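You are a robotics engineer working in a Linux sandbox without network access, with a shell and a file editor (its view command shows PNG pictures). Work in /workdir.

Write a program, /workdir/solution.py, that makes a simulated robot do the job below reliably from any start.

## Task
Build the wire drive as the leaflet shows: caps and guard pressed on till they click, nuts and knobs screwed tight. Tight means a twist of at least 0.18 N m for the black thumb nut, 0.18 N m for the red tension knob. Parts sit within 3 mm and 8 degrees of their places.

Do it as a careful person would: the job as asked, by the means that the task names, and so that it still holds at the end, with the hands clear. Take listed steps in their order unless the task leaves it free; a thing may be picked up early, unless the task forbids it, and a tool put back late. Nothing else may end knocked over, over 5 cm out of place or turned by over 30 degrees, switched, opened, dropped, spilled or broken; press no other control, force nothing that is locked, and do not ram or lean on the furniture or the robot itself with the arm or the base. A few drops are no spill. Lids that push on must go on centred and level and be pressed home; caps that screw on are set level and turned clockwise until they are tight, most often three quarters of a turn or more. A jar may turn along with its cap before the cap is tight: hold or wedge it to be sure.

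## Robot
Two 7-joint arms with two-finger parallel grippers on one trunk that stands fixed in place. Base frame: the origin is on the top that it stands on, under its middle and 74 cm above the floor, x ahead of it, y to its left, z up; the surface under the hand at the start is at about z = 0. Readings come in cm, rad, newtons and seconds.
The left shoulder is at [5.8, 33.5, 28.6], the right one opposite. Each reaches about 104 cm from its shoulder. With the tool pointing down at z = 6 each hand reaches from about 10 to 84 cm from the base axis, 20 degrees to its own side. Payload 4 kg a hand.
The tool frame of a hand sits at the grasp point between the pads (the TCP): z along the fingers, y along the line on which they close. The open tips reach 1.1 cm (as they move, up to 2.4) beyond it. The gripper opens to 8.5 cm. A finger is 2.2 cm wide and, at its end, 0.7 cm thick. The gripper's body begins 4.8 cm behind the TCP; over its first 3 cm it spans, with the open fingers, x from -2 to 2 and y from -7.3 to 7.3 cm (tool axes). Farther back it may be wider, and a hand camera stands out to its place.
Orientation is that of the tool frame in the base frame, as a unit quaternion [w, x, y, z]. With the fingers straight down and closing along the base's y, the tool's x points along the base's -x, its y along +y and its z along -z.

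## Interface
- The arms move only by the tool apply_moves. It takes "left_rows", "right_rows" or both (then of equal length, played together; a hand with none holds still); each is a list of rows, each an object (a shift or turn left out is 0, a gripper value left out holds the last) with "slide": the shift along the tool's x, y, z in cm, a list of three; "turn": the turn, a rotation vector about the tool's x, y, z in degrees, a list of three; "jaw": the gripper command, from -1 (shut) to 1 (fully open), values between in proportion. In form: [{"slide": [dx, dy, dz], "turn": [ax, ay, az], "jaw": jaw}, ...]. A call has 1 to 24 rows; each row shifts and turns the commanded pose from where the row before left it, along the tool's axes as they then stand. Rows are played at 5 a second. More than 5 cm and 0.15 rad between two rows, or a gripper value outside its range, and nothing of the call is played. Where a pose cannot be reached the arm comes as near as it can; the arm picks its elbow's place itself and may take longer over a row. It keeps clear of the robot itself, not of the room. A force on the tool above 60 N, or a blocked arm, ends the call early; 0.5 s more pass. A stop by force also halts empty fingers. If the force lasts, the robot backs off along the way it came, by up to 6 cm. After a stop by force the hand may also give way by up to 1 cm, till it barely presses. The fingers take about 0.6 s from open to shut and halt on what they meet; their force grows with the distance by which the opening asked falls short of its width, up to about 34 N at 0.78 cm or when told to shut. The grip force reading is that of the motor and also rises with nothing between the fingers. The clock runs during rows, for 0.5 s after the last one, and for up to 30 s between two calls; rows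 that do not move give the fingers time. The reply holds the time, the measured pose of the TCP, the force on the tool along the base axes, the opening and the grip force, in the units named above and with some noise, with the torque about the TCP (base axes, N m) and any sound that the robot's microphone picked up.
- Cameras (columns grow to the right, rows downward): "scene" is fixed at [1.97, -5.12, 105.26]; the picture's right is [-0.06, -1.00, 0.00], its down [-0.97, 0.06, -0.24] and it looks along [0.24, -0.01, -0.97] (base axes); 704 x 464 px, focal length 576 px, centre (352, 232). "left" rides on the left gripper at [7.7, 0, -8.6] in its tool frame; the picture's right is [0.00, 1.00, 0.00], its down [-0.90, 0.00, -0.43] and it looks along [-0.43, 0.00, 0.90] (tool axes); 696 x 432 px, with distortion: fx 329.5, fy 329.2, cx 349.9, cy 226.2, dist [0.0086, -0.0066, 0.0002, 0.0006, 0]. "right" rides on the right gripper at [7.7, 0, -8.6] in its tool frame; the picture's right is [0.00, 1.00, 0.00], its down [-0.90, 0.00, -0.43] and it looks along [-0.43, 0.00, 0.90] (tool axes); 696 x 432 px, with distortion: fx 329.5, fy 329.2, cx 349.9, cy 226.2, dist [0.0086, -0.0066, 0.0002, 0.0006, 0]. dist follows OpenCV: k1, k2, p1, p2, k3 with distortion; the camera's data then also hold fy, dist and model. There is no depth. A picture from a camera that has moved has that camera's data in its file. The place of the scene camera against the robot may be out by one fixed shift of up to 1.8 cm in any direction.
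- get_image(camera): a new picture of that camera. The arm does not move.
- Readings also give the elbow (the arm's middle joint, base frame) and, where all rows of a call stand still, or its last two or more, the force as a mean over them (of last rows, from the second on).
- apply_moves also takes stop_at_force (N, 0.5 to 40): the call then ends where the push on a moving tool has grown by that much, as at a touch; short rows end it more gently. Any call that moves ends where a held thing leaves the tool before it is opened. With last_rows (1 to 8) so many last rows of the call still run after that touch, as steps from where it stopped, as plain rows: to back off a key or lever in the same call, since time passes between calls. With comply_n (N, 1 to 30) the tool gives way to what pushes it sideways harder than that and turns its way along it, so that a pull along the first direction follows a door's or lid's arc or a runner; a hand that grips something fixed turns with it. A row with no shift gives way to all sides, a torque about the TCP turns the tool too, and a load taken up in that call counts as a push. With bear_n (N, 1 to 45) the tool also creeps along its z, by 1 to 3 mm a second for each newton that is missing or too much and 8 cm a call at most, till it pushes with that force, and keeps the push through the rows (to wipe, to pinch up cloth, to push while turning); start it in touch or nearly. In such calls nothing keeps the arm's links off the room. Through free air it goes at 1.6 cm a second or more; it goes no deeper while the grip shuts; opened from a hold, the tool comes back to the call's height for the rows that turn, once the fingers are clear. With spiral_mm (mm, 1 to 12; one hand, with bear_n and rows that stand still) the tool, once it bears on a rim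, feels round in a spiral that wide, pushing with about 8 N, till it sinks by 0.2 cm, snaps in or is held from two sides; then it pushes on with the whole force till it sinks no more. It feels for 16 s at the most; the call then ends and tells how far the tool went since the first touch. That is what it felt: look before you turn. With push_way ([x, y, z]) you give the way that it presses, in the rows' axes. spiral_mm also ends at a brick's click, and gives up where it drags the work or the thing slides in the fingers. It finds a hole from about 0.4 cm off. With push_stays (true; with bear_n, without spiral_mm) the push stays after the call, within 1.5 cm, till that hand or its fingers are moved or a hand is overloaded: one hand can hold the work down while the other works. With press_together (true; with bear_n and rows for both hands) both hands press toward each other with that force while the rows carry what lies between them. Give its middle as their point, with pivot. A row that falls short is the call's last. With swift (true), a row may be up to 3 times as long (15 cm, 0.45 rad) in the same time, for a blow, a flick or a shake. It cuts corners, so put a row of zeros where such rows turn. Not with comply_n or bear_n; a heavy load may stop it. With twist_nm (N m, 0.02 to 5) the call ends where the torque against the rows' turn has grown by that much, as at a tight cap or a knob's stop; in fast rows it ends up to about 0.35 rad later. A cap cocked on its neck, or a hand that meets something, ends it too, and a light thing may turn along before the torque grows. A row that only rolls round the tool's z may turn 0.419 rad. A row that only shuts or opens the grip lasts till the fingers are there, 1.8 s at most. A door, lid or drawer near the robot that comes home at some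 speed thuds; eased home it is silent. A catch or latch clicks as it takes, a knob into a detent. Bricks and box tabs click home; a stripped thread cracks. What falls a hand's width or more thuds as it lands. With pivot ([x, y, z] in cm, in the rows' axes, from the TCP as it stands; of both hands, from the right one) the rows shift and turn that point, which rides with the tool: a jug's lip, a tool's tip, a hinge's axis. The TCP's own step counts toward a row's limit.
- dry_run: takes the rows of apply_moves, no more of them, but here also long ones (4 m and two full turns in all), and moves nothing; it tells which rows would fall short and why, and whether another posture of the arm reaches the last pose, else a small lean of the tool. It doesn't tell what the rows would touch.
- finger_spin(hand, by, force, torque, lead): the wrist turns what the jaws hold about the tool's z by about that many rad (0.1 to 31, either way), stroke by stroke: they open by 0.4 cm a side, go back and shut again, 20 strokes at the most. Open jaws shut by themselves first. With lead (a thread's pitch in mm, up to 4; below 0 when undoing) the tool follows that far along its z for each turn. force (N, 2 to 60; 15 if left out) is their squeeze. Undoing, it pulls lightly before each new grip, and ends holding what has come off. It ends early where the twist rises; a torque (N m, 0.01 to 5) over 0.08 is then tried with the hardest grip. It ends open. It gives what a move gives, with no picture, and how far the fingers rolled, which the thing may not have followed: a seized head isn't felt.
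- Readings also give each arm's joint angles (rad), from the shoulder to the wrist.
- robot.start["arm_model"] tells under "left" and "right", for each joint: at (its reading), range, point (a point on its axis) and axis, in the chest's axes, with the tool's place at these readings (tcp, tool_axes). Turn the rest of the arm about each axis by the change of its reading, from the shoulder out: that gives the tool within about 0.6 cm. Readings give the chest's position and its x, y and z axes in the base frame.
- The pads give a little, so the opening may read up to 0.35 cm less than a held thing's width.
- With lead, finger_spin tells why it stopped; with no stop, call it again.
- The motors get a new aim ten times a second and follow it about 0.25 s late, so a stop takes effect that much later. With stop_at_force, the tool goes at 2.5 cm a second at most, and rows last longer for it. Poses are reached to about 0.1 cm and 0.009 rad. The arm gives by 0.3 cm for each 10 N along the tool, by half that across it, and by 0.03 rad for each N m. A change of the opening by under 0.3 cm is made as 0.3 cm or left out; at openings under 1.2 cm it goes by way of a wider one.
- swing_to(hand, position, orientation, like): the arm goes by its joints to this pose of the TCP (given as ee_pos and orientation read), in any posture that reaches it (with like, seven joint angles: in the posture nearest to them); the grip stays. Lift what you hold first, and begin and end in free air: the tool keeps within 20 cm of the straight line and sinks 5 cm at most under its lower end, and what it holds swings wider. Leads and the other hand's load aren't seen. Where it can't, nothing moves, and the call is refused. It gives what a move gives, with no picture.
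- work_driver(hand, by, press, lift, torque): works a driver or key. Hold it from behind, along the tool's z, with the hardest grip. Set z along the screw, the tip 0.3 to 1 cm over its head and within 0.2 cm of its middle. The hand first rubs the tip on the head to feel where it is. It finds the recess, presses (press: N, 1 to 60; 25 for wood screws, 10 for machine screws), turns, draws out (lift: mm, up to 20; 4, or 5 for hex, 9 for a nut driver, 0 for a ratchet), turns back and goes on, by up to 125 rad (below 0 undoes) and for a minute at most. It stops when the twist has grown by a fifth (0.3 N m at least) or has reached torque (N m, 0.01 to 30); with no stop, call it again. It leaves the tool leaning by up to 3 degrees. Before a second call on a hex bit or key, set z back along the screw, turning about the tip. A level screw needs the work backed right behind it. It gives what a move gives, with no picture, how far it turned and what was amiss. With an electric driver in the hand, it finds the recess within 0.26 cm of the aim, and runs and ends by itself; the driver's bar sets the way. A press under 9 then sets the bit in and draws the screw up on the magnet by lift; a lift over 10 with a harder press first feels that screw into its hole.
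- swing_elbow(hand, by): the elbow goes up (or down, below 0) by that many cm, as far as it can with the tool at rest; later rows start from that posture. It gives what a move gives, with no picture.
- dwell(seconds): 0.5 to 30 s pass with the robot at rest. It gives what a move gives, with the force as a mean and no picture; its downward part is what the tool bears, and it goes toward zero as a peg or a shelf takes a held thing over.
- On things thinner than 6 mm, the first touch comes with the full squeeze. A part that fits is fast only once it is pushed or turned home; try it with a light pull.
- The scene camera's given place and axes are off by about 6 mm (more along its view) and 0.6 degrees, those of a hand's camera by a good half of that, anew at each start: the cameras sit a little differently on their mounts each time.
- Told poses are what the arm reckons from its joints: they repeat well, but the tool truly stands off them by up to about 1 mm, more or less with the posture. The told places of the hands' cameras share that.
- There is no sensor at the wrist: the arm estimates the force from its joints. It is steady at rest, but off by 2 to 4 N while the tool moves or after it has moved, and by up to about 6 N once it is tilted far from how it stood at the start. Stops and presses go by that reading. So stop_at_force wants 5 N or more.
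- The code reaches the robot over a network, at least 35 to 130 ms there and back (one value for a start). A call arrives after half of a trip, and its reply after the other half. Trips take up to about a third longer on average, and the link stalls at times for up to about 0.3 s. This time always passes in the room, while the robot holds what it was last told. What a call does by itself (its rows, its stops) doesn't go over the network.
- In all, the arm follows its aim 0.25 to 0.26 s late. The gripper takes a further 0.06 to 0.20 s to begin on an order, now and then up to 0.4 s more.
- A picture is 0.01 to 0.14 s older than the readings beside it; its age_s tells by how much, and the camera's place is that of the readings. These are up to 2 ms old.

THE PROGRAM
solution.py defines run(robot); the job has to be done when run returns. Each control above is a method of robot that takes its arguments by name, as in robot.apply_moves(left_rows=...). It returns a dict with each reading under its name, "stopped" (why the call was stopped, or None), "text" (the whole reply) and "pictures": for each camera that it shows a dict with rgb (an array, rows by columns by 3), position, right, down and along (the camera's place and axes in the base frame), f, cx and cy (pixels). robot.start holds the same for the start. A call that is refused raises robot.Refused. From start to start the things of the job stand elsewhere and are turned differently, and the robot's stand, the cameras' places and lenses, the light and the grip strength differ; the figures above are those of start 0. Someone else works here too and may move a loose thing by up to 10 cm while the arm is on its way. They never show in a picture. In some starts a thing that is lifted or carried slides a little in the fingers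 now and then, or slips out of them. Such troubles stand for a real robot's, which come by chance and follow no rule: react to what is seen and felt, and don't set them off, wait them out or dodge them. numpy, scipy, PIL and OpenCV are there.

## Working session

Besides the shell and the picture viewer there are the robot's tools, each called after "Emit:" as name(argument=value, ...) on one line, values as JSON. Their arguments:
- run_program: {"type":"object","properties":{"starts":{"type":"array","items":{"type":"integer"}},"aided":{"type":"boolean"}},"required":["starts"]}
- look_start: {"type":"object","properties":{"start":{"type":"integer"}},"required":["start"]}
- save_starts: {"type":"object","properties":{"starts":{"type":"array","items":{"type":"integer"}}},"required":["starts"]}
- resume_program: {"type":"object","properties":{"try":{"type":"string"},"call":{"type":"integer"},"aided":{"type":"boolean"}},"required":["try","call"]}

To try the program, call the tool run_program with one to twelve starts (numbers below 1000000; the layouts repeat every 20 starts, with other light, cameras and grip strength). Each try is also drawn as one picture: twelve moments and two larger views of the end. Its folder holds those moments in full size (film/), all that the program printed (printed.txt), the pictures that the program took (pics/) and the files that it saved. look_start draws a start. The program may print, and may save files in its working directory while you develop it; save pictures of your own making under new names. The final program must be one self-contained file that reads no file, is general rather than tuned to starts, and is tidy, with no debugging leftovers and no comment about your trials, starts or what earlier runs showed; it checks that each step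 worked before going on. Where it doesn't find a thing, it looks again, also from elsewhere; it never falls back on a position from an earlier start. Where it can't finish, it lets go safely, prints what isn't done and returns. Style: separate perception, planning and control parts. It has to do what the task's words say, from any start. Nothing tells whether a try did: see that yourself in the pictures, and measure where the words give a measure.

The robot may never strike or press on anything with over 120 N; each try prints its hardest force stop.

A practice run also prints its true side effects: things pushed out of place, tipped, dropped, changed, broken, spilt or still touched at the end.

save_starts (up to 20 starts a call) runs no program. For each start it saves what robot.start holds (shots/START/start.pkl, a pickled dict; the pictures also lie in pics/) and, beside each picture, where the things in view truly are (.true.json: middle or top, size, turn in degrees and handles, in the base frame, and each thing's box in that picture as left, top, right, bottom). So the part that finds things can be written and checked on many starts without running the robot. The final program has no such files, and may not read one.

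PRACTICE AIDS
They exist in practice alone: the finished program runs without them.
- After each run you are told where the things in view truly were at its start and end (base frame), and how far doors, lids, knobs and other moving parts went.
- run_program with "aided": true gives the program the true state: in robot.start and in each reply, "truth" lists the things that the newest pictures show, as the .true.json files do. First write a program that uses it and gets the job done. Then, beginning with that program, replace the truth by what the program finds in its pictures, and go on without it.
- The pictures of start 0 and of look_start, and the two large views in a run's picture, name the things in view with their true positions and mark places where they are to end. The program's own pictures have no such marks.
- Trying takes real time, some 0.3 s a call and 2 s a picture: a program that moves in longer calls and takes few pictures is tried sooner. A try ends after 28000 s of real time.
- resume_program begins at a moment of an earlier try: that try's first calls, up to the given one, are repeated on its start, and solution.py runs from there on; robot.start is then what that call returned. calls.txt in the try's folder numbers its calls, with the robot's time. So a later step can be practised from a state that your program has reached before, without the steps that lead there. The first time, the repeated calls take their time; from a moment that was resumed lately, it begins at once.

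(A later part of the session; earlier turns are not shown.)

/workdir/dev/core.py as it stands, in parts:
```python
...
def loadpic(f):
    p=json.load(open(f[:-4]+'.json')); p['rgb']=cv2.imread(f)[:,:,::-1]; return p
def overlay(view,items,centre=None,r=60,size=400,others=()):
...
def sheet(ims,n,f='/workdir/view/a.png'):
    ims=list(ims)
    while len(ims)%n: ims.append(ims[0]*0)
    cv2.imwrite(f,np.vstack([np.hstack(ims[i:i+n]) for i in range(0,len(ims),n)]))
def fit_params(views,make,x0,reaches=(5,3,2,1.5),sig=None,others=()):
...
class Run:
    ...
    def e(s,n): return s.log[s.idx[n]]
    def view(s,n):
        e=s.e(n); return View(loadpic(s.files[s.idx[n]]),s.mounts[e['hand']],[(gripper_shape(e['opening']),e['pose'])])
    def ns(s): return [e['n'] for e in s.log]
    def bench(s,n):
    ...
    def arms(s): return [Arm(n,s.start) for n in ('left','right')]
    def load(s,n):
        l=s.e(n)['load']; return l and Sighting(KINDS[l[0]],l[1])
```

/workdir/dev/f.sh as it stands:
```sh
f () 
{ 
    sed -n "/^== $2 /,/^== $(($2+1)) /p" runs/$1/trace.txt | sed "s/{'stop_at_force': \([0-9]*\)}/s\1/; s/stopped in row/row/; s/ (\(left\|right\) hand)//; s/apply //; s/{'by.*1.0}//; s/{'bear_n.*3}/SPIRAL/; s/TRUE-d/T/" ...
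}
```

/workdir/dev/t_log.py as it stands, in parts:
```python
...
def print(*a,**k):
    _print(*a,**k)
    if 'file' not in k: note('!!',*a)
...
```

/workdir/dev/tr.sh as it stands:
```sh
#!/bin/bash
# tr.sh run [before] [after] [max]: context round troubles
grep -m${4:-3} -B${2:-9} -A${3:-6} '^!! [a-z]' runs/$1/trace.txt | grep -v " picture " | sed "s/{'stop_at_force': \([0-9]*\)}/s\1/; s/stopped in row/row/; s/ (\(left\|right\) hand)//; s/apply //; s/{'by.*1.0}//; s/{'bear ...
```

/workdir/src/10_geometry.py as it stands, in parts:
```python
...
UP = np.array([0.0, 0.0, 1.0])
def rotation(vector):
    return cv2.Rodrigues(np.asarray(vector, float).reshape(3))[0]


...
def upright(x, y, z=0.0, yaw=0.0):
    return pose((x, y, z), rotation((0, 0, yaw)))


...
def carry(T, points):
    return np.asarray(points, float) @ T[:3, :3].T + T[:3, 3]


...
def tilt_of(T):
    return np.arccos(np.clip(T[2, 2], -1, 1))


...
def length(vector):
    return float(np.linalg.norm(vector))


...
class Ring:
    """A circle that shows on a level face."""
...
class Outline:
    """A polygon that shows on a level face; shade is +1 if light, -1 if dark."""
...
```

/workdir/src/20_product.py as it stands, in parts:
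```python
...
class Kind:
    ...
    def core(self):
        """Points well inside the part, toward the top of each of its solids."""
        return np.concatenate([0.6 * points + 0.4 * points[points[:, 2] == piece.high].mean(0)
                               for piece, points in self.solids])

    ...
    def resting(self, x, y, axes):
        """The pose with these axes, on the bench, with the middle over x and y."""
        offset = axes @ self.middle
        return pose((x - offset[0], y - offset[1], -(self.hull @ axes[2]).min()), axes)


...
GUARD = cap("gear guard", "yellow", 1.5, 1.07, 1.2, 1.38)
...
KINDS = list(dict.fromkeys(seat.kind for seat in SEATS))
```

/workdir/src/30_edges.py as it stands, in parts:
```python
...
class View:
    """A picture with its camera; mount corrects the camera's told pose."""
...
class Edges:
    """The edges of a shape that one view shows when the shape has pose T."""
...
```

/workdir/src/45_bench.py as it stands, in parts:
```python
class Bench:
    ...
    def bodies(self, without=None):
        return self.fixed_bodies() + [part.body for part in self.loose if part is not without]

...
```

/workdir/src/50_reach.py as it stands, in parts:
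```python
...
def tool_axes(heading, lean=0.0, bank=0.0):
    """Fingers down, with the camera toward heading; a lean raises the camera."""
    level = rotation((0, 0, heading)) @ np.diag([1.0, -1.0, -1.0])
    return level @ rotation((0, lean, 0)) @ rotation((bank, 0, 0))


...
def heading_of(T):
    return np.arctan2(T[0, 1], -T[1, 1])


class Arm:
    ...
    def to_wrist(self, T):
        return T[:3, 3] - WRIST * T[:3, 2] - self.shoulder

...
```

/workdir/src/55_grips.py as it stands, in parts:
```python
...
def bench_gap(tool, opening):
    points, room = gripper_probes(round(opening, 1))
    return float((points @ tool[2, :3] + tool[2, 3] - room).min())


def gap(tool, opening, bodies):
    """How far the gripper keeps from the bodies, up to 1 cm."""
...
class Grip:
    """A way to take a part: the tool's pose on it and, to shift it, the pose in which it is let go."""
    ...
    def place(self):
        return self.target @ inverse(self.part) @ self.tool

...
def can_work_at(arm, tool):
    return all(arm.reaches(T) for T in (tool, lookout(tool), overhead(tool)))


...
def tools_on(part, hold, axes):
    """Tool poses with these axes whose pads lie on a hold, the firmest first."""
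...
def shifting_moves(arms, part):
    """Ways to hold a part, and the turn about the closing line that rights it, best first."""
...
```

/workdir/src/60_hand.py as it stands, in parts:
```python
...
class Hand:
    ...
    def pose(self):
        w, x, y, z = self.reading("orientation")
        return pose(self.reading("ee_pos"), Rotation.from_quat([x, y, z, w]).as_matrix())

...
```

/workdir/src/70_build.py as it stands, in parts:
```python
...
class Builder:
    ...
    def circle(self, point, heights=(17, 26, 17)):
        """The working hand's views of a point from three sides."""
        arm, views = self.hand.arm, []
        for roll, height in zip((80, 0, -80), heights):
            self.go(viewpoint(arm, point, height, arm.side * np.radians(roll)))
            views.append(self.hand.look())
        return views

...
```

View /workdir/view/a.png

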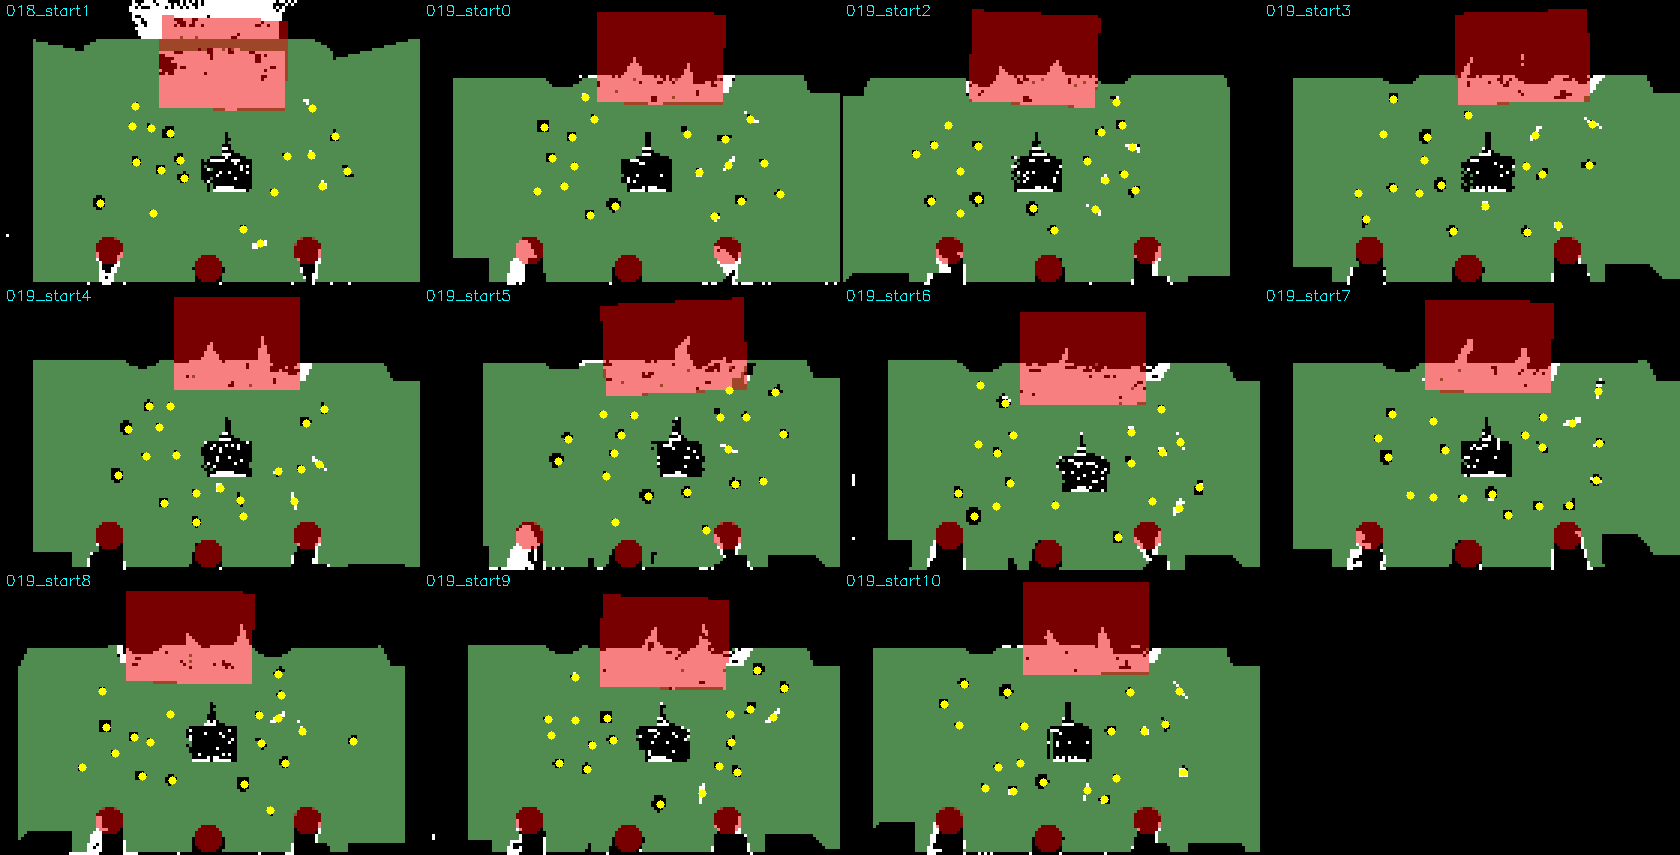

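```bash
cd /workdir && cat > dev/x2.py <<'E'
exec(open('/workdir/dev/core.py').read())
R=Run('019_start5'); ns=R.ns()
ims=[cv2.resize(cv2.imread('shots/5/pics/000_scene.png'),(696,432)),cv2.resize(cv2.imread('shots/6/pics/000_scene.png'),(696,432))]
for n in ns[:6]:
    if R.e(n)['hand']=='right': ims.append(np.uint8(R.view(n).image[:,:,::-1]))
n=[n for n in R.ns() if R.e(n)['loose']][0]
for k,T,s in R.e(n)['loose']: print(KINDS[k].name,T[:3,3],round(np.degrees(tilt_of(T))),round(s,2))
ims=[cv2.resize(i,(696,432)) for i in ims]
sheet(ims[:2]+ims[3:5],2)
E
python3 dev/x2.py; dev/tr.sh 019_start6 3 3 3
```

```text
white wire guide [26.221  7.677  0.   ] 0 0.87
pressure arm [ 35.298 -32.904   0.   ] 0 0.87
axle cap [  8.288 -25.574  -0.   ] 0 0.81
gear guard [ 23.488 -35.3     0.   ] 0 0.8
pressure roll [ 45.692 -38.925   0.   ] 0 0.79
axle cap [ 24.527 -44.466  -0.   ] 0 0.79
pressure roll [ 40.158 -51.163   0.   ] 0 0.78
large gear [19.41  -6.099  0.   ] 0 0.77
large gear [31.261 23.976 -0.   ] 0 0.75
grooved feed roll [38.634 20.503 -0.   ] 0 0.74
small gear [ 20.757 -19.232   0.   ] 0 0.73
grooved feed roll [39.828  2.759  0.   ] 0 0.72
black thumb nut [46.341 -1.611  0.   ] 0 0.67
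red tension knob [ 53.213 -46.718   0.697] 79 0.67
red tension knob [ 44.035 -30.945   0.697] 79 0.66
blue wire guide [33.797  5.242  0.   ] 0 0.6
green wire guide [46.882  8.884  0.   ] 0 0.58
black thumb nut [10.763  4.727  0.   ] 0 0.55
pressure arm [ 55.898 -32.406   1.727] 115 0.46
  onseat [-0.    0.02 -0.03] tilt 0.4 0.95 T [-0.15 -0.11  0.08] tilt 0
== 7 pressure arm cpu 13
  grip None
!! pressure arm: there is no way to take the part
- recover
 #114 215s r 2  [29.83 -7.22 19.81] h90 w1.44 F [-2.2, -0.8, -0.2] 
 #115 220s r 19  [28.31 -6.2  22.07] h-33 w1.44 F [-0.7, -0.7, -0.9] 
--
  revise gone: [] new: ['pressure arm*115 [50.13  8.19  1.08] 0.48'] missing []
  grip None
!! pressure arm: there is no way to take the part
- recover
 #121 233s r 24  [29.5  -7.72 21.96] h-36 w1.44 F [-0.9, -0.8, 0.7] 
--
  onseat [0.02 0.01 0.08] tilt 2.2 0.95 T [-0.13 -0.06  0.02] tilt 0
== 12 gear guard cpu 17
  grip None
!! gear guard: there is no way to take the part
- recover
 #214 409s r 2  [ 29.81 -14.55  20.64] h20 w4.16 F [-0.9, -1.4, -0.4] 
 #215 412s r 11  [ 28.4  -13.26  22.06] h-42 w4.16 F [0.4, -0.3, -0.1] 
```

View /workdir/view/a.png

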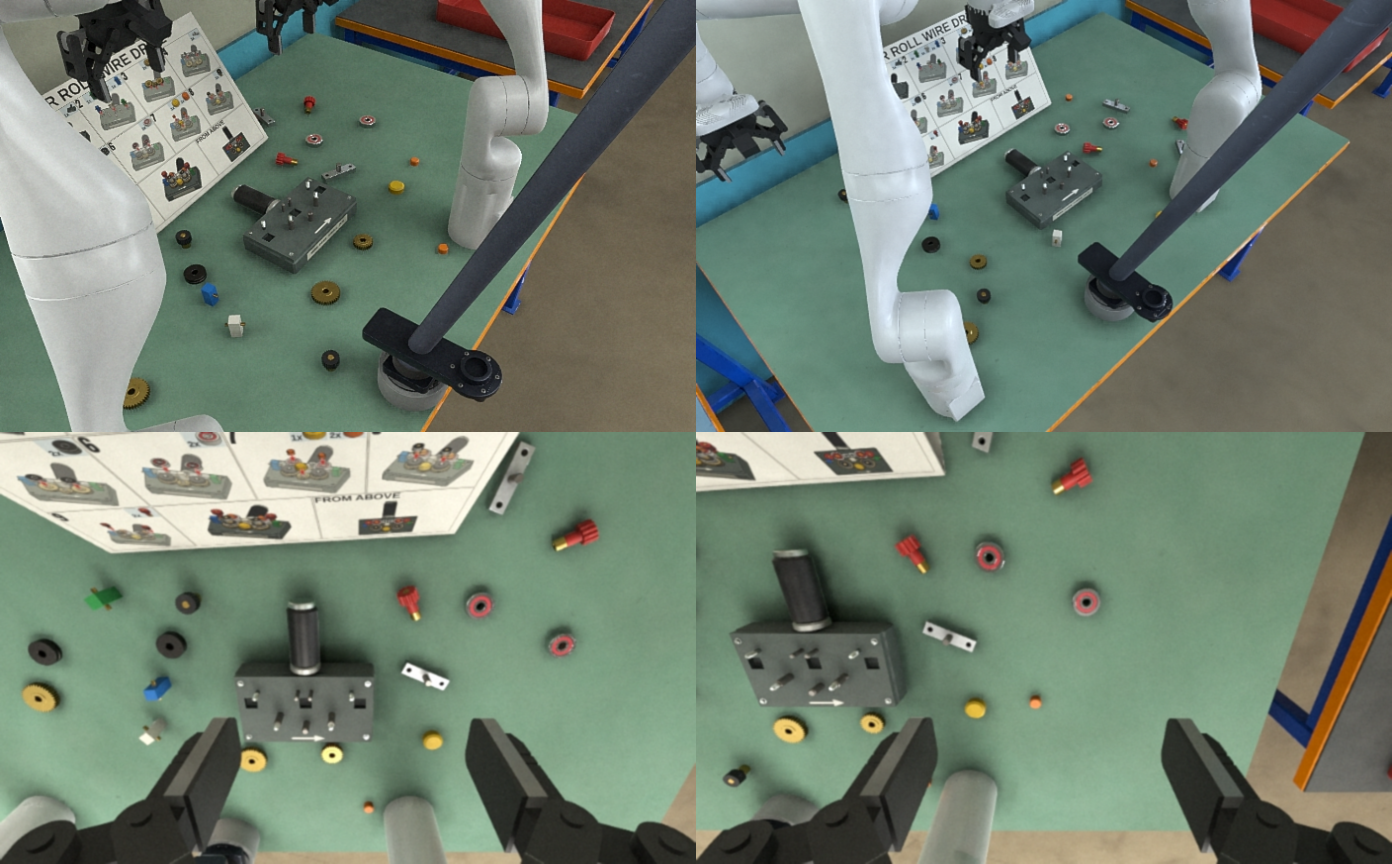

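```bash
cd /workdir && cat > dev/x3.py <<'E'
exec(open('/workdir/dev/core.py').read())
ims=[]
for r in ['019_start5','019_start6','019_start3','019_start8']:
    R=Run(r); ns=R.ns(); n=[n for n in R.ns() if R.e(n)['loose']][0]; B=R.bench(n)
    views=[R.view(n) for n in ns[:12]]
    E=B.fixtures[-1][1]; x0,y0=E[:2,3]; 
    if r=='019_start5': y0+=2.5
    def make(x): return [Outline([(0,-x[3]/2),(30,-x[3]/2),(30,x[3]/2),(0,x[3]/2)],0)],upright(x[0],x[1],x[5],x[2])@pose((0,0,0),rotation((0,-x[4],0)))
    x,e=fit_params(views,make,[x0+1,y0,np.arctan2(-E[0,1],E[1,1]),40.5,np.radians(55),0.1],reaches=(14,10,8,5,3,2,1.5),sig=[2,2,.1,2,.3,.3])
    print(r,x,np.degrees(x[4]),e)
    if r=='019_start5':
        for v in views[2:4]+[View(loadpic('runs/019_start5/pics/000_%s.png'%c)) for c in ('scene','right')]:
            im=np.uint8(v.image[:,:,::-1]).copy(); sh,T=make(x); e=Edges(v,sh,T,spacing=1)
            for p in e.place(T)[0]: cv2.circle(im,tuple(np.int32(p)),1,(255,0,255),-1)
            ims.append(cv2.resize(im,(696,432)))
sheet(ims,2)
E
python3 dev/x3.py
```

```text
019_start5 [ 53.275 -13.521   0.059  41.957   1.05    0.52 ] 60.15307044581783 0.16177557475674484
019_start6 [ 49.688 -11.407   0.01   42.166   1.049   0.394] 60.10662828576316 0.17370203320699296
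019_start3 [ 55.193 -18.287   0.026  41.327   0.992   0.471] 56.842759620581475 0.2173930222356272
019_start8 [51.814  6.435 -0.017 42.036  1.043  0.5  ] 59.752065109698066 0.14158014596602972
```

View /workdir/view/a.png

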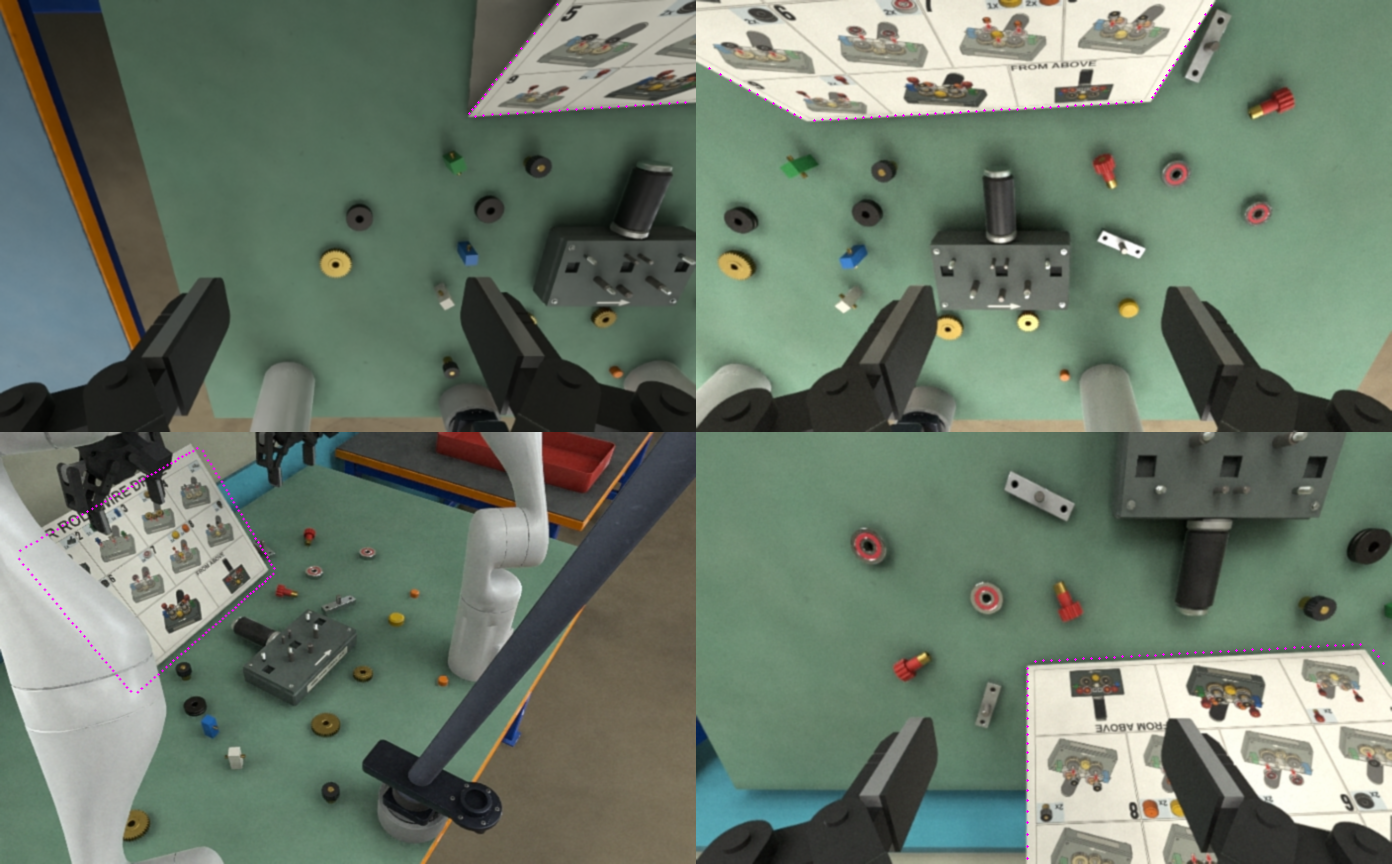

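```bash
cd /workdir && grep -n "revise\|^!!\|^==" runs/019_start6/trace.txt | cut -c1-900 | sed -n 1,30p; python3 - <<'E'
import json,glob,numpy as np
rows=[]
for s in range(20):
  seen={}
  for f in glob.glob('/workdir/shots/%d/pics/*.true.json'%s):
    t=json.load(open(f))
    for x in (t if isinstance(t,list) else t['things']):
        if 'centre' in x: seen[(x['name'],tuple(x['centre']))]=x
  out=[]
  for (n,c),x in seen.items():
    d=min(np.hypot(c[0]-5.8,c[1]-33.5),np.hypot(c[0]-5.8,c[1]+33.5)); p=np.hypot(c[0],c[1])
    if d<16 or p<14 or c[0]>52 : out.append('%s%s d%.0f'%(n.split()[-1],c[:2],min(d,p)))
  print(s,len(seen),out)
E
```

```text
24:  revise gone: [] new: ['black thumb nut [56.64 23.25  1.5 ] 0.91', 'gear guard [  5.87 -22.84   0.69] 0.82', 'grooved feed roll [20.43 30.37  0.57] 0.82', 'white wire guide [16.55 -1.72  2.  ] 0.81', 'small gear [23.72 13.16  0.56] 0.78', 'pressure roll [ 34.06 -37.47   0.56] 0.78', 'pressure arm*115 [ 15.55 -43.04   1.08] 0.71', 'axle cap [ 48.36 -37.16   0.6 ] 0.71', 'axle cap [ 17.87 -34.27   0.6 ] 0.71', 'large gear [50.6  14.82  0.56] 0.71', 'green wire guide [36.94 23.96  2.  ] 0.71', 'pressure arm [ 37.56 -43.38   1.52] 0.69', 'black thumb nut [16.12 17.86  1.5 ] 0.68', 'red tension knob*79 [ 22.39 -49.98   1.1 ] 0.68', 'grooved feed roll [33.84 17.38  0.57] 0.65', 'pressure roll [ 40.76 -27.2    0.56] 0.62', 'red tension knob*79 [ 30.62 -27.2    1.1 ] 0.62', 'large gear [12.92 25.01  0.56] 0.60', 'blue wire guide [39.79 12.16  2.  ] 0.57'] missing []
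25:== 0 blue wire guide cpu 10
46:== 1 white wire guide cpu 11
66:== 2 green wire guide cpu 11
86:== 3 small gear cpu 11
106:== 4 large gear cpu 12
126:== 5 large gear cpu 12
162:== 6 pressure arm cpu 13
183:== 7 pressure arm cpu 13
185:!! pressure arm: there is no way to take the part
194:  revise gone: [] new: ['pressure arm*115 [50.13  8.19  1.08] 0.48'] missing []
196:!! pressure arm: there is no way to take the part
204:  revise gone: [] new: ['pressure arm*90 [ 15.32 -43.14   0.9 ] 0.55'] missing []
216:  revise gone: [] new: ['pressure arm [ 15.64 -42.56   1.52] 0.90'] missing []
252:== 8 grooved feed roll cpu 16
273:== 9 grooved feed roll cpu 16
308:== 10 pressure roll cpu 17
329:== 11 pressure roll cpu 17
349:== 12 gear guard cpu 17
351:!! gear guard: there is no way to take the part
360:  revise gone: [] new: ['gear guard [  5.88 -22.82   0.69] 0.85'] missing []
362:!! gear guard: there is no way to take the part
370:  revise gone: [] new: ['gear guard [  5.85 -22.79   0.69] 0.87'] missing []
372:!! gear guard: there is no way to take the part
380:  revise gone: [] new: ['gear guard [  5.89 -22.82   0.69] 0.87'] missing []
382:!! gear guard: there is no way to take the part
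390:  revise gone: [] new: ['gear guard [  5.92 -22.8    0.69] 0.86'] missing []
392:!! gear guard: there is no way to take the part
393:!! Not finished, because the gear guard could not be fitted. Still to fit: gear guard, axle cap, axle cap, black thumb nut, black thumb nut, red tension knob, red tension knob.
0 16 ['guide(57.4, 14.9) d55', 'roll(18.0, -28.2) d13']
1 16 ['arm(53.9, -34.0) d48', 'nut(54.4, 24.8) d49']
2 16 ['gear(13.2, -1.4) d13', 'roll(55.9, -22.3) d51', 'nut(18.7, 29.9) d13']
3 16 ['gear(57.1, 25.4) d52', 'guide(16.8, 34.8) d11', 'roll(14.9, -29.4) d10', 'guard(12.5, -19.2) d16']
4 16 ['arm(17.7, -28.1) d13']
5 16 ['arm(60.3, -39.9) d55', 'knob(54.2, -48.7) d51']
6 16 ['gear(12.9, 24.9) d11', 'arm(15.5, -42.5) d13', 'nut(56.5, 23.1) d52', 'cap(17.8, -34.3) d12']
7 16 ['arm(54.5, -42.9) d50', 'guard(16.1, -23.2) d15', 'knob(16.3, -33.2) d11']
8 16 ['roll(10.0, -20.1) d14', 'knob(55.4, -23.0) d51']
9 16 ['guide(54.1, 18.2) d51', 'roll(56.6, -42.6) d52', 'arm(15.6, -23.9) d14']
10 16 []
11 16 ['guide(16.3, 31.9) d11']
12 16 ['gear(17.3, 30.5) d12', 'gear(9.9, 22.6) d12']
13 16 ['gear(57.7, 16.5) d55']
14 16 ['guide(12.8, 23.6) d12', 'roll(12.0, 5.0) d13']
15 16 ['gear(12.2, 21.5) d14', 'arm(13.2, -2.3) d13', 'gear(10.1, 6.1) d12']
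16 16 ['gear(12.7, 20.5) d15', 'roll(11.0, -3.4) d12']
17 16 ['arm(17.7, -36.7) d12', 'roll(54.7, -42.9) d50']
18 16 ['gear(7.1, -11.1) d13', 'roll(12.3, -39.2) d9', 'knob(21.6, -34.6) d16']
19 16 []
```

```bash
cd /workdir && cat > dev/x4.py <<'E'
exec(open('/workdir/dev/core.py').read())
R=Run('019_start6'); n=R.ns()[-1]; n=[n for n in R.ns() if any(KINDS[k] is GUARD for k,_,_ in R.e(n)['loose'])][-1]; B=R.bench(n); A=R.arms()
print(R.start['arm_model']['right']['range'])
p=[p for p in B.loose if p.kind is GUARD][0]; bodies=B.bodies(without=p); c=Counter()
for arm,hold,axes,ll in shifting_moves(A,p):
    lean=round(np.degrees(np.arctan2(axes[2,0],-axes[2,2]))); T=pose(p.middle+2*UP,axes)
    if not can_work_at(arm,T): continue
    rest=tool_axes(0,ll)@axes.T@p.pose[:3,:3]
    out=[]
    for tool in tools_on(p,hold,axes):
        g=Grip(arm,hold.width,hold.width,tool,p.pose,p.kind.resting(0,0,rest))
        out.append((round(bench_gap(tool,hold.width),2),round(gap(tool,hold.width+.5,[p.body]),2),round(gap(tool,4,bodies),2)))
    print(lean,round(np.degrees(heading_of(T))),round(length(arm.to_wrist(T)),1),len(out),sorted(out)[-1:])
E
python3 dev/x4.py; grep -h "grip.*shift" runs/019*/trace.txt | cut -c1-130 | grep -v knob
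```

```text
[[-3.05433, 3.05433], [-2.19911, 2.19911], [-3.05433, 3.05433], [0.03491, 2.53073], [-3.05433, 3.05433], [-2.04204, 2.04204], [-3.05433, 3.05433]]
-35 60 27.0 20 [(0.24, 0.25, 1.0)]
-35 75 27.7 20 [(0.24, 0.25, 1.0)]
-35 90 27.9 20 [(0.24, 0.25, -1.35)]
-35 105 27.7 20 [(0.24, 0.25, -2.04)]
-35 120 27.1 20 [(0.24, 0.25, -0.93)]
-40 45 28.0 20 [(0.21, 0.25, 1.0)]
-40 60 29.2 20 [(0.21, 0.25, 1.0)]
-40 75 29.9 20 [(0.21, 0.25, 1.0)]
-40 90 30.1 20 [(0.21, 0.25, -1.8)]
-40 105 29.9 20 [(0.21, 0.25, -2.44)]
-40 120 29.2 20 [(0.21, 0.25, -1.35)]
-40 135 28.1 20 [(0.21, 0.25, 1.0)]
-40 150 26.6 20 [(0.21, 0.25, 1.0)]
-45 15 26.6 20 [(-0.04, 0.25, -1.25)]
-45 30 28.6 20 [(-0.04, 0.25, -1.1)]
-45 45 30.1 20 [(-0.04, 0.25, 0.84)]
-45 60 31.3 20 [(-0.04, 0.25, 1.0)]
-45 75 32.0 20 [(-0.04, 0.25, 1.0)]
-45 90 32.3 20 [(-0.04, 0.25, -1.79)]
-45 105 32.1 20 [(-0.04, 0.25, -2.05)]
-45 120 31.4 20 [(-0.04, 0.25, -1.33)]
-45 135 30.3 20 [(-0.04, 0.25, 1.0)]
-45 150 28.7 20 [(-0.04, 0.25, 1.0)]
-45 165 26.8 20 [(-0.04, 0.25, 0.68)]
  grip ('white wire guide [57.35 14.79  2.  ] 0.87', 'left', 'shift', 'open 3.2', 'lean 15')
  grip ('green wire guide [26.04 30.78  2.  ] 0.75', 'left', 'shift', 'open 3.2', 'lean -15')
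  grip ('grooved feed roll [18.25 13.24  0.57] 0.74', 'left', 'shift', 'open 5.3', 'lean 15')
  grip ('pressure roll [ 17.95 -28.19   0.56] 0.78', 'right', 'shift', 'open 5.3', 'lean -30')
  grip ('gear guard [ 22.88 -37.25   0.69] 0.78', 'right', 'shift', 'open 4.6', 'lean -20')
  grip ('axle cap [ 25.24 -50.07   0.6 ] 0.77', 'right', 'shift', 'open 3.3', 'lean 5')
  grip ('black thumb nut [27.99 21.88  1.5 ] 0.69', 'left', 'shift', 'open 4.1', 'lean 5')
  grip ('blue wire guide [24.13 17.27  2.  ] 0.60', 'left', 'shift', 'open 3.2', 'lean -5')
  grip ('small gear [16.26 12.23  0.56] 0.79', 'left', 'shift', 'open 4.8', 'lean 15')
  grip ('pressure arm [ 16.62 -12.37   1.52] 0.81', 'right', 'shift', 'open 2.6', 'lean 15')
  grip ('pressure roll [ 22.51 -44.64   0.56] 0.60', 'right', 'shift', 'open 5.3', 'lean -15')
  grip ('axle cap [ 20.55 -22.01   0.6 ] 0.78', 'right', 'shift', 'open 3.3', 'lean -20')
  grip ('black thumb nut [17.29 21.64  1.5 ] 0.60', 'left', 'shift', 'open 4.1', 'lean -20')
  grip ('large gear [23.41 23.69  0.56] 0.78', 'left', 'shift', 'open 6.0', 'lean -15')
  grip ('pressure arm [ 20.12 -15.     1.52] 0.80', 'right', 'shift', 'open 2.6', 'lean 20')
  grip ('grooved feed roll [22.73 39.57  0.57] 0.87', 'left', 'shift', 'open 5.3', 'lean -20')
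  grip ('black thumb nut [26.55 34.    1.5 ] 0.75', 'left', 'shift', 'open 4.1', 'lean -15')
  grip ('black thumb nut [18.68 29.95  1.5 ] 0.65', 'left', 'shift', 'open 4.1', 'lean -30')
  grip ('blue wire guide [16.85 34.63  2.  ] 0.51', 'left', 'shift', 'open 3.2', 'lean -30')
  grip ('white wire guide [25.53 37.04  2.  ] 0.87', 'left', 'shift', 'open 3.2', 'lean -15')
  grip ('grooved feed roll [27.12 25.55  0.57] 0.81', 'left', 'shift', 'open 5.3', 'lean 20')
  grip ('grooved feed roll [27.18 25.53  0.57] 0.82', 'left', 'shift', 'open 5.3', 'lean 15')
  grip ('pressure roll [ 14.84 -29.46   0.56] 0.69', 'right', 'shift', 'open 5.3', 'lean -35')
  grip ('gear guard [ 12.41 -19.25   0.69] 0.85', 'right', 'shift', 'open 4.6', 'lean -25')
  grip ('small gear [17.12 15.01  0.56] 0.76', 'left', 'shift', 'open 4.8', 'lean -10')
  grip ('large gear [26.42 30.49  0.56] 0.64', 'left', 'shift', 'open 6.0', 'lean -15')
  grip ('pressure arm [ 30.08 -36.5    1.52] 0.86', 'right', 'shift', 'open 2.6', 'lean 10')
  grip ('pressure arm [ 17.85 -28.03   1.52] 0.76', 'right', 'shift', 'open 2.6', 'lean -30')
  grip ('pressure roll [ 27.83 -22.88   0.56] 0.81', 'right', 'shift', 'open 5.3', 'lean 10')
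  grip ('axle cap [ 28.64 -30.42   0.6 ] 0.69', 'right', 'shift', 'open 3.3', 'lean 20')
  grip ('small gear [ 20.76 -19.23   0.56] 0.73', 'right', 'shift', 'open 3.8', 'lean -25')
  grip ('large gear [12.92 25.01  0.56] 0.60', 'left', 'shift', 'open 6.0', 'lean -35')
  grip ('pressure arm*90 [ 15.32 -43.14   0.9 ] 0.55', 'right', 'shift', 'open 2.6', 'lean -45')
  grip ('pressure arm [ 15.64 -42.56   1.52] 0.90', 'right', 'shift', 'open 2.6', 'lean -25')
  grip ('grooved feed roll [20.43 30.37  0.57] 0.82', 'left', 'shift', 'open 5.3', 'lean -25')
  grip ('white wire guide [19.89 20.    2.  ] 0.90', 'left', 'shift', 'open 3.2', 'lean -15')
  grip ('small gear [ 13.1  -12.99   0.56] 0.65', 'right', 'shift', 'open 4.8', 'lean -10')
  grip ('pressure roll [ 24.81 -42.23   0.56] 0.75', 'right', 'shift', 'open 5.3', 'lean -10')
  grip ('gear guard [ 16.2  -23.11   0.69] 0.82', 'right', 'shift', 'open 4.6', 'lean -25')
  grip ('black thumb nut [19.01 12.04  1.5 ] 0.60', 'left', 'shift', 'open 4.1', 'lean 5')
  grip ('green wire guide [28.98 31.55  2.  ] 0.75', 'left', 'shift', 'open 3.2', 'lean 20')
  grip ('grooved feed roll [21.28 22.52  0.57] 0.78', 'left', 'shift', 'open 5.3', 'lean -15')
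  grip ('grooved feed roll [19.82 12.65  0.57] 0.77', 'left', 'shift', 'open 5.3', 'lean 10')
  grip ('pressure roll [  9.88 -20.13   0.56] 0.73', 'right', 'shift', 'open 5.3', 'lean -25')
  grip ('gear guard [ 25.44 -25.23   0.69] 0.81', 'right', 'shift', 'open 4.6', 'lean -10')
  grip ('black thumb nut [24.22 42.42  1.5 ] 0.75', 'left', 'shift', 'open 4.1', 'lean -15')
  grip ('blue wire guide*180 [31.41 12.56  2.  ] 0.44', 'left', 'shift', 'open 3.2', 'lean -40')
  grip ('green wire guide [54.06 18.07  2.  ] 0.67', 'left', 'shift', 'open 3.2', 'lean 5')
  grip ('small gear [25.34 23.37  0.56] 0.76', 'left', 'shift', 'open 4.8', 'lean -10')
  grip ('pressure arm [ 15.57 -24.01   1.52] 0.74', 'right', 'shift', 'open 2.6', 'lean -30')
  grip ('grooved feed roll [23.5  14.03  0.57] 0.71', 'left', 'shift', 'open 5.3', 'lean 5')
  grip ('gear guard [ 22.46 -35.95   0.69] 0.69', 'right', 'shift', 'open 4.6', 'lean -20')
  grip ('axle cap [ 24.58 -29.7    0.6 ] 0.64', 'right', 'shift', 'open 3.3', 'lean -15')
```

```bash
cd /workdir && cat > dev/x5.py <<'E'
exec(open('/workdir/dev/core.py').read())
R=Run(sys.argv[1]); ims=[]; done=set()
for n in R.ns():
    e=R.e(n); l=R.load(n)
    if l and l.kind not in done and abs(e['pose'][2,2])>.99 and length(e['pose'][:2,3]-e['housing'][:2,3])<10:
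        done.add(l.kind); v=R.view(n); T=e['pose']@l.pose
        im=overlay(v,[(l.kind.shape,T)],centre=carry(T,l.kind.middle),r=80,size=400); cv2.putText(im,str(n),(5,20),0,.6,(255,255,0)); ims.append(im)
sheet(ims,4)
E
python3 dev/x5.py 019_start3
```

```text
(no output)
```

View /workdir/view/a.png

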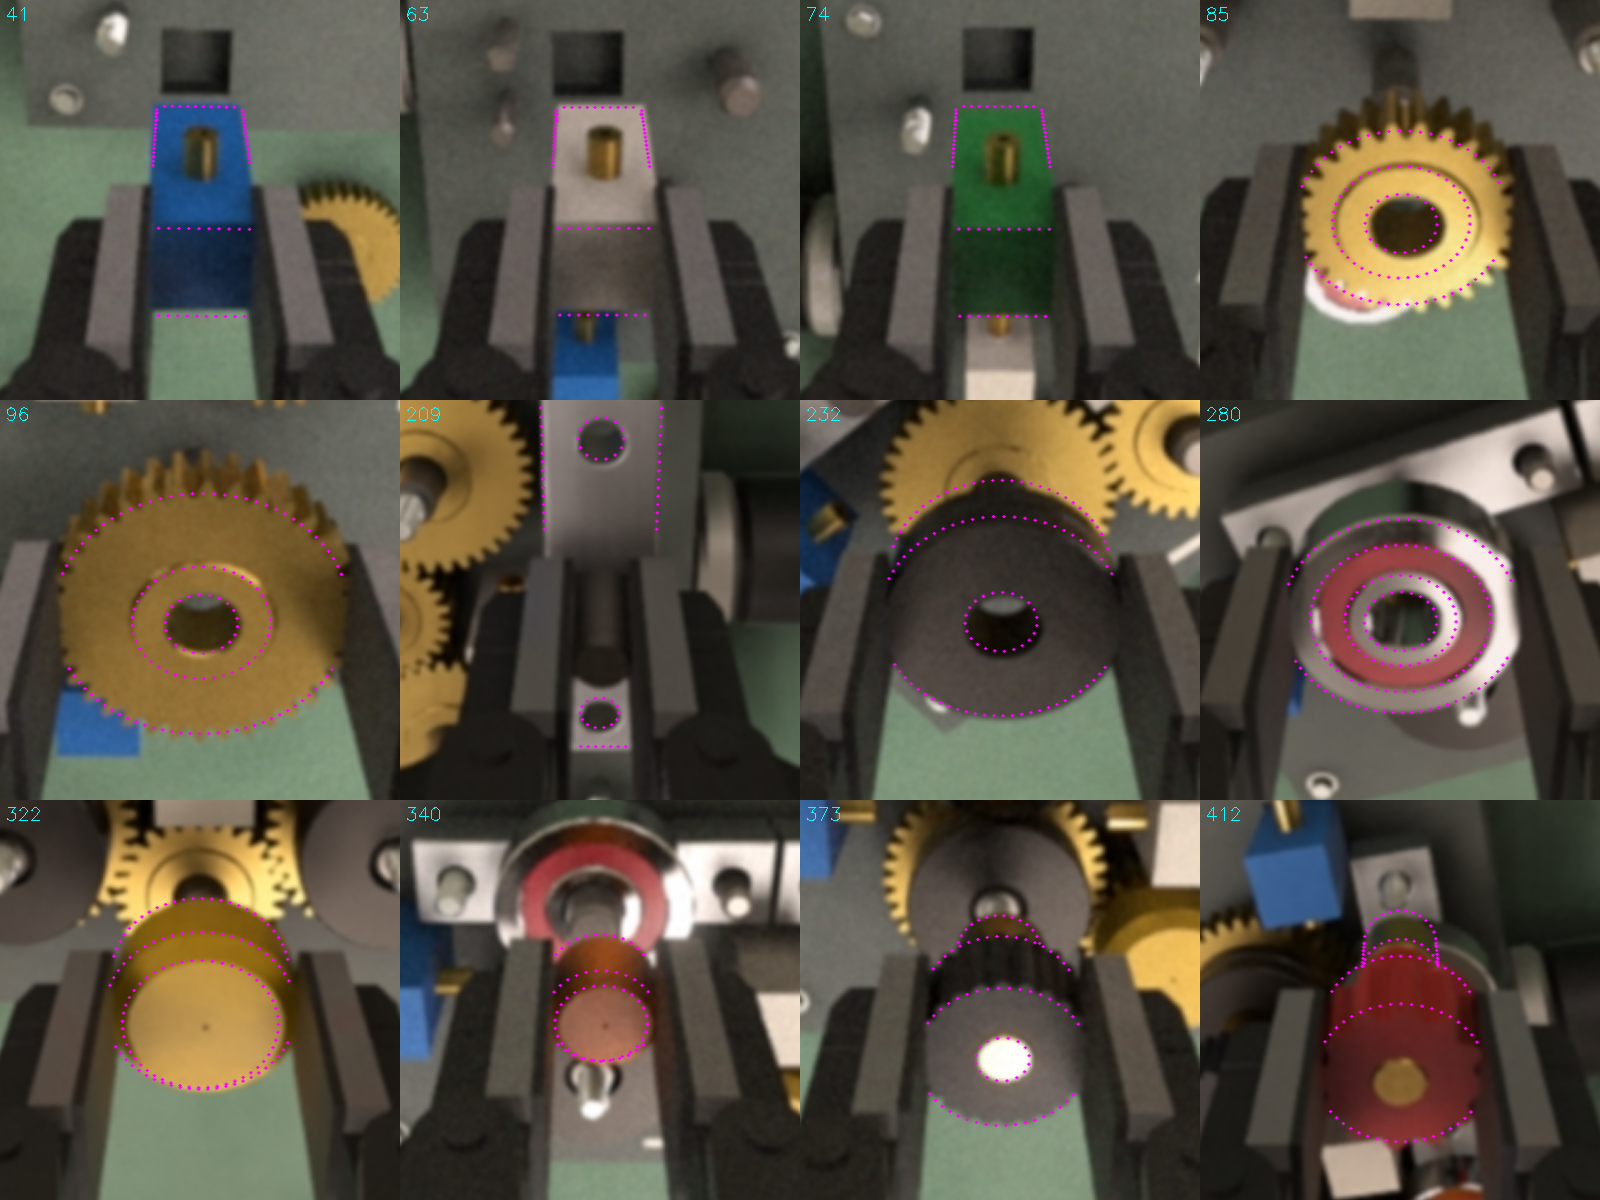

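```bash
cd /workdir && cat > dev/x6.py <<'E'
exec(open('/workdir/dev/core.py').read())
np.set_printoptions(precision=2,suppress=True)
# fit knob top dot
R=Run('019_start3'); v=R.view(412); T=R.e(412)['pose']@R.load(412).pose
print(fit_params([v],lambda x:([Ring(x[0],4.18,x[1],x[2])],T),[.38,0,0]))
for r in sorted(glob.glob('runs/019_*')):
    R=Run(r[5:]+('' if r.endswith('10') else '')); rows=[]
    for n in R.ns():
        e=R.e(n); l=R.load(n)
        if not l: continue
        tr=e['truth'] or []; tr=tr.get('things',[]) if isinstance(tr,dict) else tr
        m=carry(e['pose'],l.middle); c=[t for t in tr if t['name']==l.kind.name and length(np.array(t['centre'])-m)<2]
        if c: rows.append((n,l.kind.name,e['hand'],np.array(c[0]['centre'])-m,c[0]['tilt'],e['pose'][:3,:3],np.degrees(tilt_of(e['pose']@l.pose))))
    for h in ('left','right'):
        d=np.array([x[3] for x in rows if x[2]==h])
        if not len(d): continue
        med=np.median(d,0); print(r[5:],h,len(d),'med',med,'sd',d.std(0))
        for n,k,hh,dd,tilt,A,t0 in rows:
            if hh==h and (length(dd-med)>.2 or abs(tilt-t0)>1.6): print('     ',n,k,'tool',(dd-med)@A,'tilt',tilt,round(t0,1))
E
python3 dev/x6.py
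```

```text
(array([0.39, 0.  , 0.16]), np.float64(0.1208422310845674))
019_start0 left 13 med [0.05 0.03 0.03] sd [0.05 0.04 0.06]
      74 green wire guide tool [ 0.   -0.05  0.22] tilt 0 0.2
019_start0 right 11 med [0.02 0.05 0.01] sd [0.04 0.06 0.05]
      258 axle cap tool [ 0.08 -0.06  0.04] tilt 2 0.2
019_start10 left 10 med [-0.01 -0.01  0.03] sd [0.05 0.04 0.04]
019_start10 right 12 med [0.02 0.   0.04] sd [0.05 0.06 0.03]
      406 red tension knob tool [-0.01  0.09  0.07] tilt 3 0.5
019_start2 left 11 med [-0.06  0.03  0.02] sd [0.03 0.06 0.04]
019_start2 right 10 med [0.03 0.07 0.04] sd [0.04 0.05 0.05]
019_start3 left 19 med [0.05 0.05 0.03] sd [0.04 0.13 0.17]
      119 large gear tool [-0.28 -0.02  0.47] tilt 0 0.7
      131 large gear tool [-0.29 -0.    0.42] tilt 1 1.6
      164 large gear tool [-0.29 -0.06  0.28] tilt 0 0.5
      176 large gear tool [-0.25 -0.04  0.33] tilt 0 1.0
019_start3 right 9 med [0.03 0.03 0.06] sd [0.04 0.05 0.03]
019_start4 left 13 med [-0.04 -0.02  0.02] sd [0.04 0.06 0.05]
019_start4 right 11 med [-0.04 -0.04  0.04] sd [0.03 0.04 0.03]
      230 gear guard tool [-0.03 -0.   -0.02] tilt 12 1.2
019_start5 left 4 med [ 0.09 -0.04  0.03] sd [0.02 0.02 0.05]
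019_start5 right 4 med [0.03 0.   0.07] sd [0.03 0.06 0.05]
019_start6 left 10 med [ 0.01 -0.04  0.06] sd [0.04 0.04 0.03]
019_start6 right 5 med [-0.09 -0.04  0.05] sd [0.04 0.06 0.03]
019_start7 left 8 med [-0.03 -0.14  0.03] sd [0.04 0.06 0.02]
019_start7 right 14 med [-0.01 -0.04  0.01] sd [0.06 0.05 0.05]
019_start8 left 12 med [ 0.05 -0.06  0.03] sd [0.05 0.09 0.06]
      41 white wire guide tool [0.07 0.   0.2 ] tilt 0 0.2
      167 grooved feed roll tool [ 0.2  -0.07  0.06] tilt 0 0.3
019_start8 right 8 med [0.02 0.02 0.03] sd [0.04 0.05 0.1 ]
      211 pressure roll tool [ 0.08 -0.01  0.28] tilt 0 0.1
019_start9 left 12 med [-0.03  0.01  0.03] sd [0.05 0.05 0.04]
019_start9 right 10 med [ 0.02 -0.02  0.03] sd [0.05 0.04 0.04]
```

```bash
cd /workdir && . dev/f.sh; f 019_start8 8 40; f 019_start8 1 14; f 019_start0 2 22 | grep -A8 held
```

```text
== 8 grooved feed roll cpu 14
  grip ('grooved feed roll [21.28 22.52  0.57] 0.78', 'left', 'shift', 'open 5.3', 'lean -15')
 #140 260s r 15  [ 44.05 -46.08  33.97] h0 w1.44 F [0.3, -0.7, -0.6] 
 #141 263s l 12  [22.59 21.12 10.4 ] h-45 w5.25 F [1.1, -2.7, 1.2] 
 #142 picture left
  seen grooved feed roll [21.28 22.57  0.57] 0.97 [-0.01  0.05 -0.  ] T [ 0.12 -0.07  0.03] tilt 0
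 #143 267s l 16 s8 [21.47 22.36  2.91] h-45 w5.25 F [0.5, -1.1, 0.9] 
 #144 269s l 1  [21.48 22.34  2.9 ] h-45 w3.69 F [0.5, -1.1, 1.2] 
- shift
 #145 274s l 23  [38.98 24.27  8.04] h74 w3.69 F [1.5, -0.2, -1.6] 
 #146 picture left
  held [-0.01  0.07  0.  ] [-0.04 -0.    0.  ] 0.94 T [0.04 0.15 0.09] tilt 0
 #147 276s l 2  [39.02 24.25  3.97] h74 w3.69 F [2.0, -1.7, -1.3] 
 #148 278s l 9 s5 [39.06 24.28  2.9 ] h74 w3.69 F [2.4, -1.3, -0.1] row 9: FORCE
    part at [-24.87   7.5   -4.44]
 #149 279s l 1  [39.05 24.29  2.89] h74 w5.19 F [2.5, -1.1, -0.3] 
 #150 280s l 2  [39.54 25.94 10.46] h75 w5.19 F [1.2, -1.8, -1.9] 
  grip ('grooved feed roll [39.04 23.96  0.57] 1.00', 'left', 'direct', 'open 5.3', 'lean 0')
 #151 284s l 14  [39.   23.98  9.33] h-10 w5.19 F [0.8, -0.3, 0.8] 
 #152 picture left
  seen grooved feed roll [38.91 24.    0.58] 0.95 [-0.13  0.05  0.  ] T [ 0.09 -0.    0.02] tilt 0
 #153 287s l 13 s8 [38.9  23.98  2.82] h-10 w5.19 F [1.2, -1.6, -0.1] 
 #154 288s l 1  [38.92 23.97  2.84] h-10 w3.63 F [1.1, -2.1, 0.2] 
- insert
 #155 292s l 15  [30.94  2.59 11.35] h-40 w3.63 F [2.3, -1.6, -0.5] 
 #156 picture left
  held [0.02 0.04 0.01] [-0.01  0.01 -0.  ] 0.79 T [ 0.08 -0.06  0.02] tilt 0
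  housing [-0.05 -0.05 -0.01] -0.02
 #157 293s l 1  [30.97  2.64 10.93] h-40 w3.63 F [1.6, -1.7, 0.6] 
 #158 295s l 9 s6 [30.91  2.66  9.15] h-40 w3.63 F [0.5, -1.0, 1.4] 
    part at [-3.6  -0.62  1.87]
 #159 296s l 1  [30.94  2.63  9.16] h-40 w4.17 F [-0.2, -1.3, 0.9] 
 #160 297s l 2  [30.96  2.7  14.25] h-40 w4.17 F [-0.1, -1.7, -0.9] 
 #161 picture left
  housing [ 0.    0.01 -0.03] -0.04
  onseat [-0.02 -0.01  0.06] tilt 1.3 0.90 T [ 0.11 -0.06  0.  ] tilt 0
== 9 grooved feed roll cpu 14
== 1 white wire guide cpu 11
  grip ('white wire guide [32.4  19.73  2.  ] 0.88', 'left', 'direct', 'open 3.2', 'lean 0')
 #36 72s l 8  [32.43 19.76 11.92] h-48 w3.21 F [1.0, -2.1, -1.1] 
 #37 picture left
  seen white wire guide [32.4  19.76  2.  ] 0.98 [0.   0.03 0.  ] T [ 0.1  -0.06 -0.  ] tilt 0
 #38 75s l 13 s8 [32.42 19.76  5.45] h-48 w3.21 F [-0.1, -1.0, 0.8] 
 #39 76s l 1  [32.43 19.77  5.43] h-48 w1.59 F [0.0, -1.0, 0.8] 
- insert
 #40 79s l 14  [32.87 -0.97 13.89] h-90 w1.59 F [-0.4, 0.3, 1.0] 
 #41 picture left
  held [0.05 0.09 0.07] [-0.2  -1.16  0.26] 1.00 T [ 0.13 -0.08 -0.09] tilt 0
  housing [-0.05  0.01  0.05] 0.02
 #42 80s l 2  [32.89 -0.84 10.27] h-90 w1.59 F [0.0, -0.5, 0.2] 
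 #43 83s l 8 s6 [32.92 -0.86  9.2 ] h-90 w1.59 F [0.7, -0.7, 1.6] row 8: FORCE
  held [-0.12 -0.    0.1 ] [ 0.09 -0.99 -0.15] 1.00 T [0.04 0.15 0.09] tilt 0
 #64 129s l 2  [38.91 36.59  6.75] h95 w1.60 F [1.1, -1.7, -0.2] 
 #65 132s l 9 s5 [38.95 36.59  5.67] h95 w1.60 F [0.4, -1.1, 0.4] row 9: FORCE
    part at [-42.13   7.39  -4.5 ]
 #66 133s l 1  [38.95 36.59  5.66] h95 w3.08 F [0.4, -1.0, -0.2] 
 #67 134s l 2  [38.75 38.15 13.15] h95 w3.08 F [0.5, -0.7, -1.9] 
  grip ('green wire guide [38.99 36.05  2.  ] 1.00', 'left', 'direct', 'open 3.2', 'lean 0')
 #68 138s l 15  [38.96 36.08 11.98] h5 w3.08 F [1.5, -1.4, 0.7] 
 #69 picture left
```

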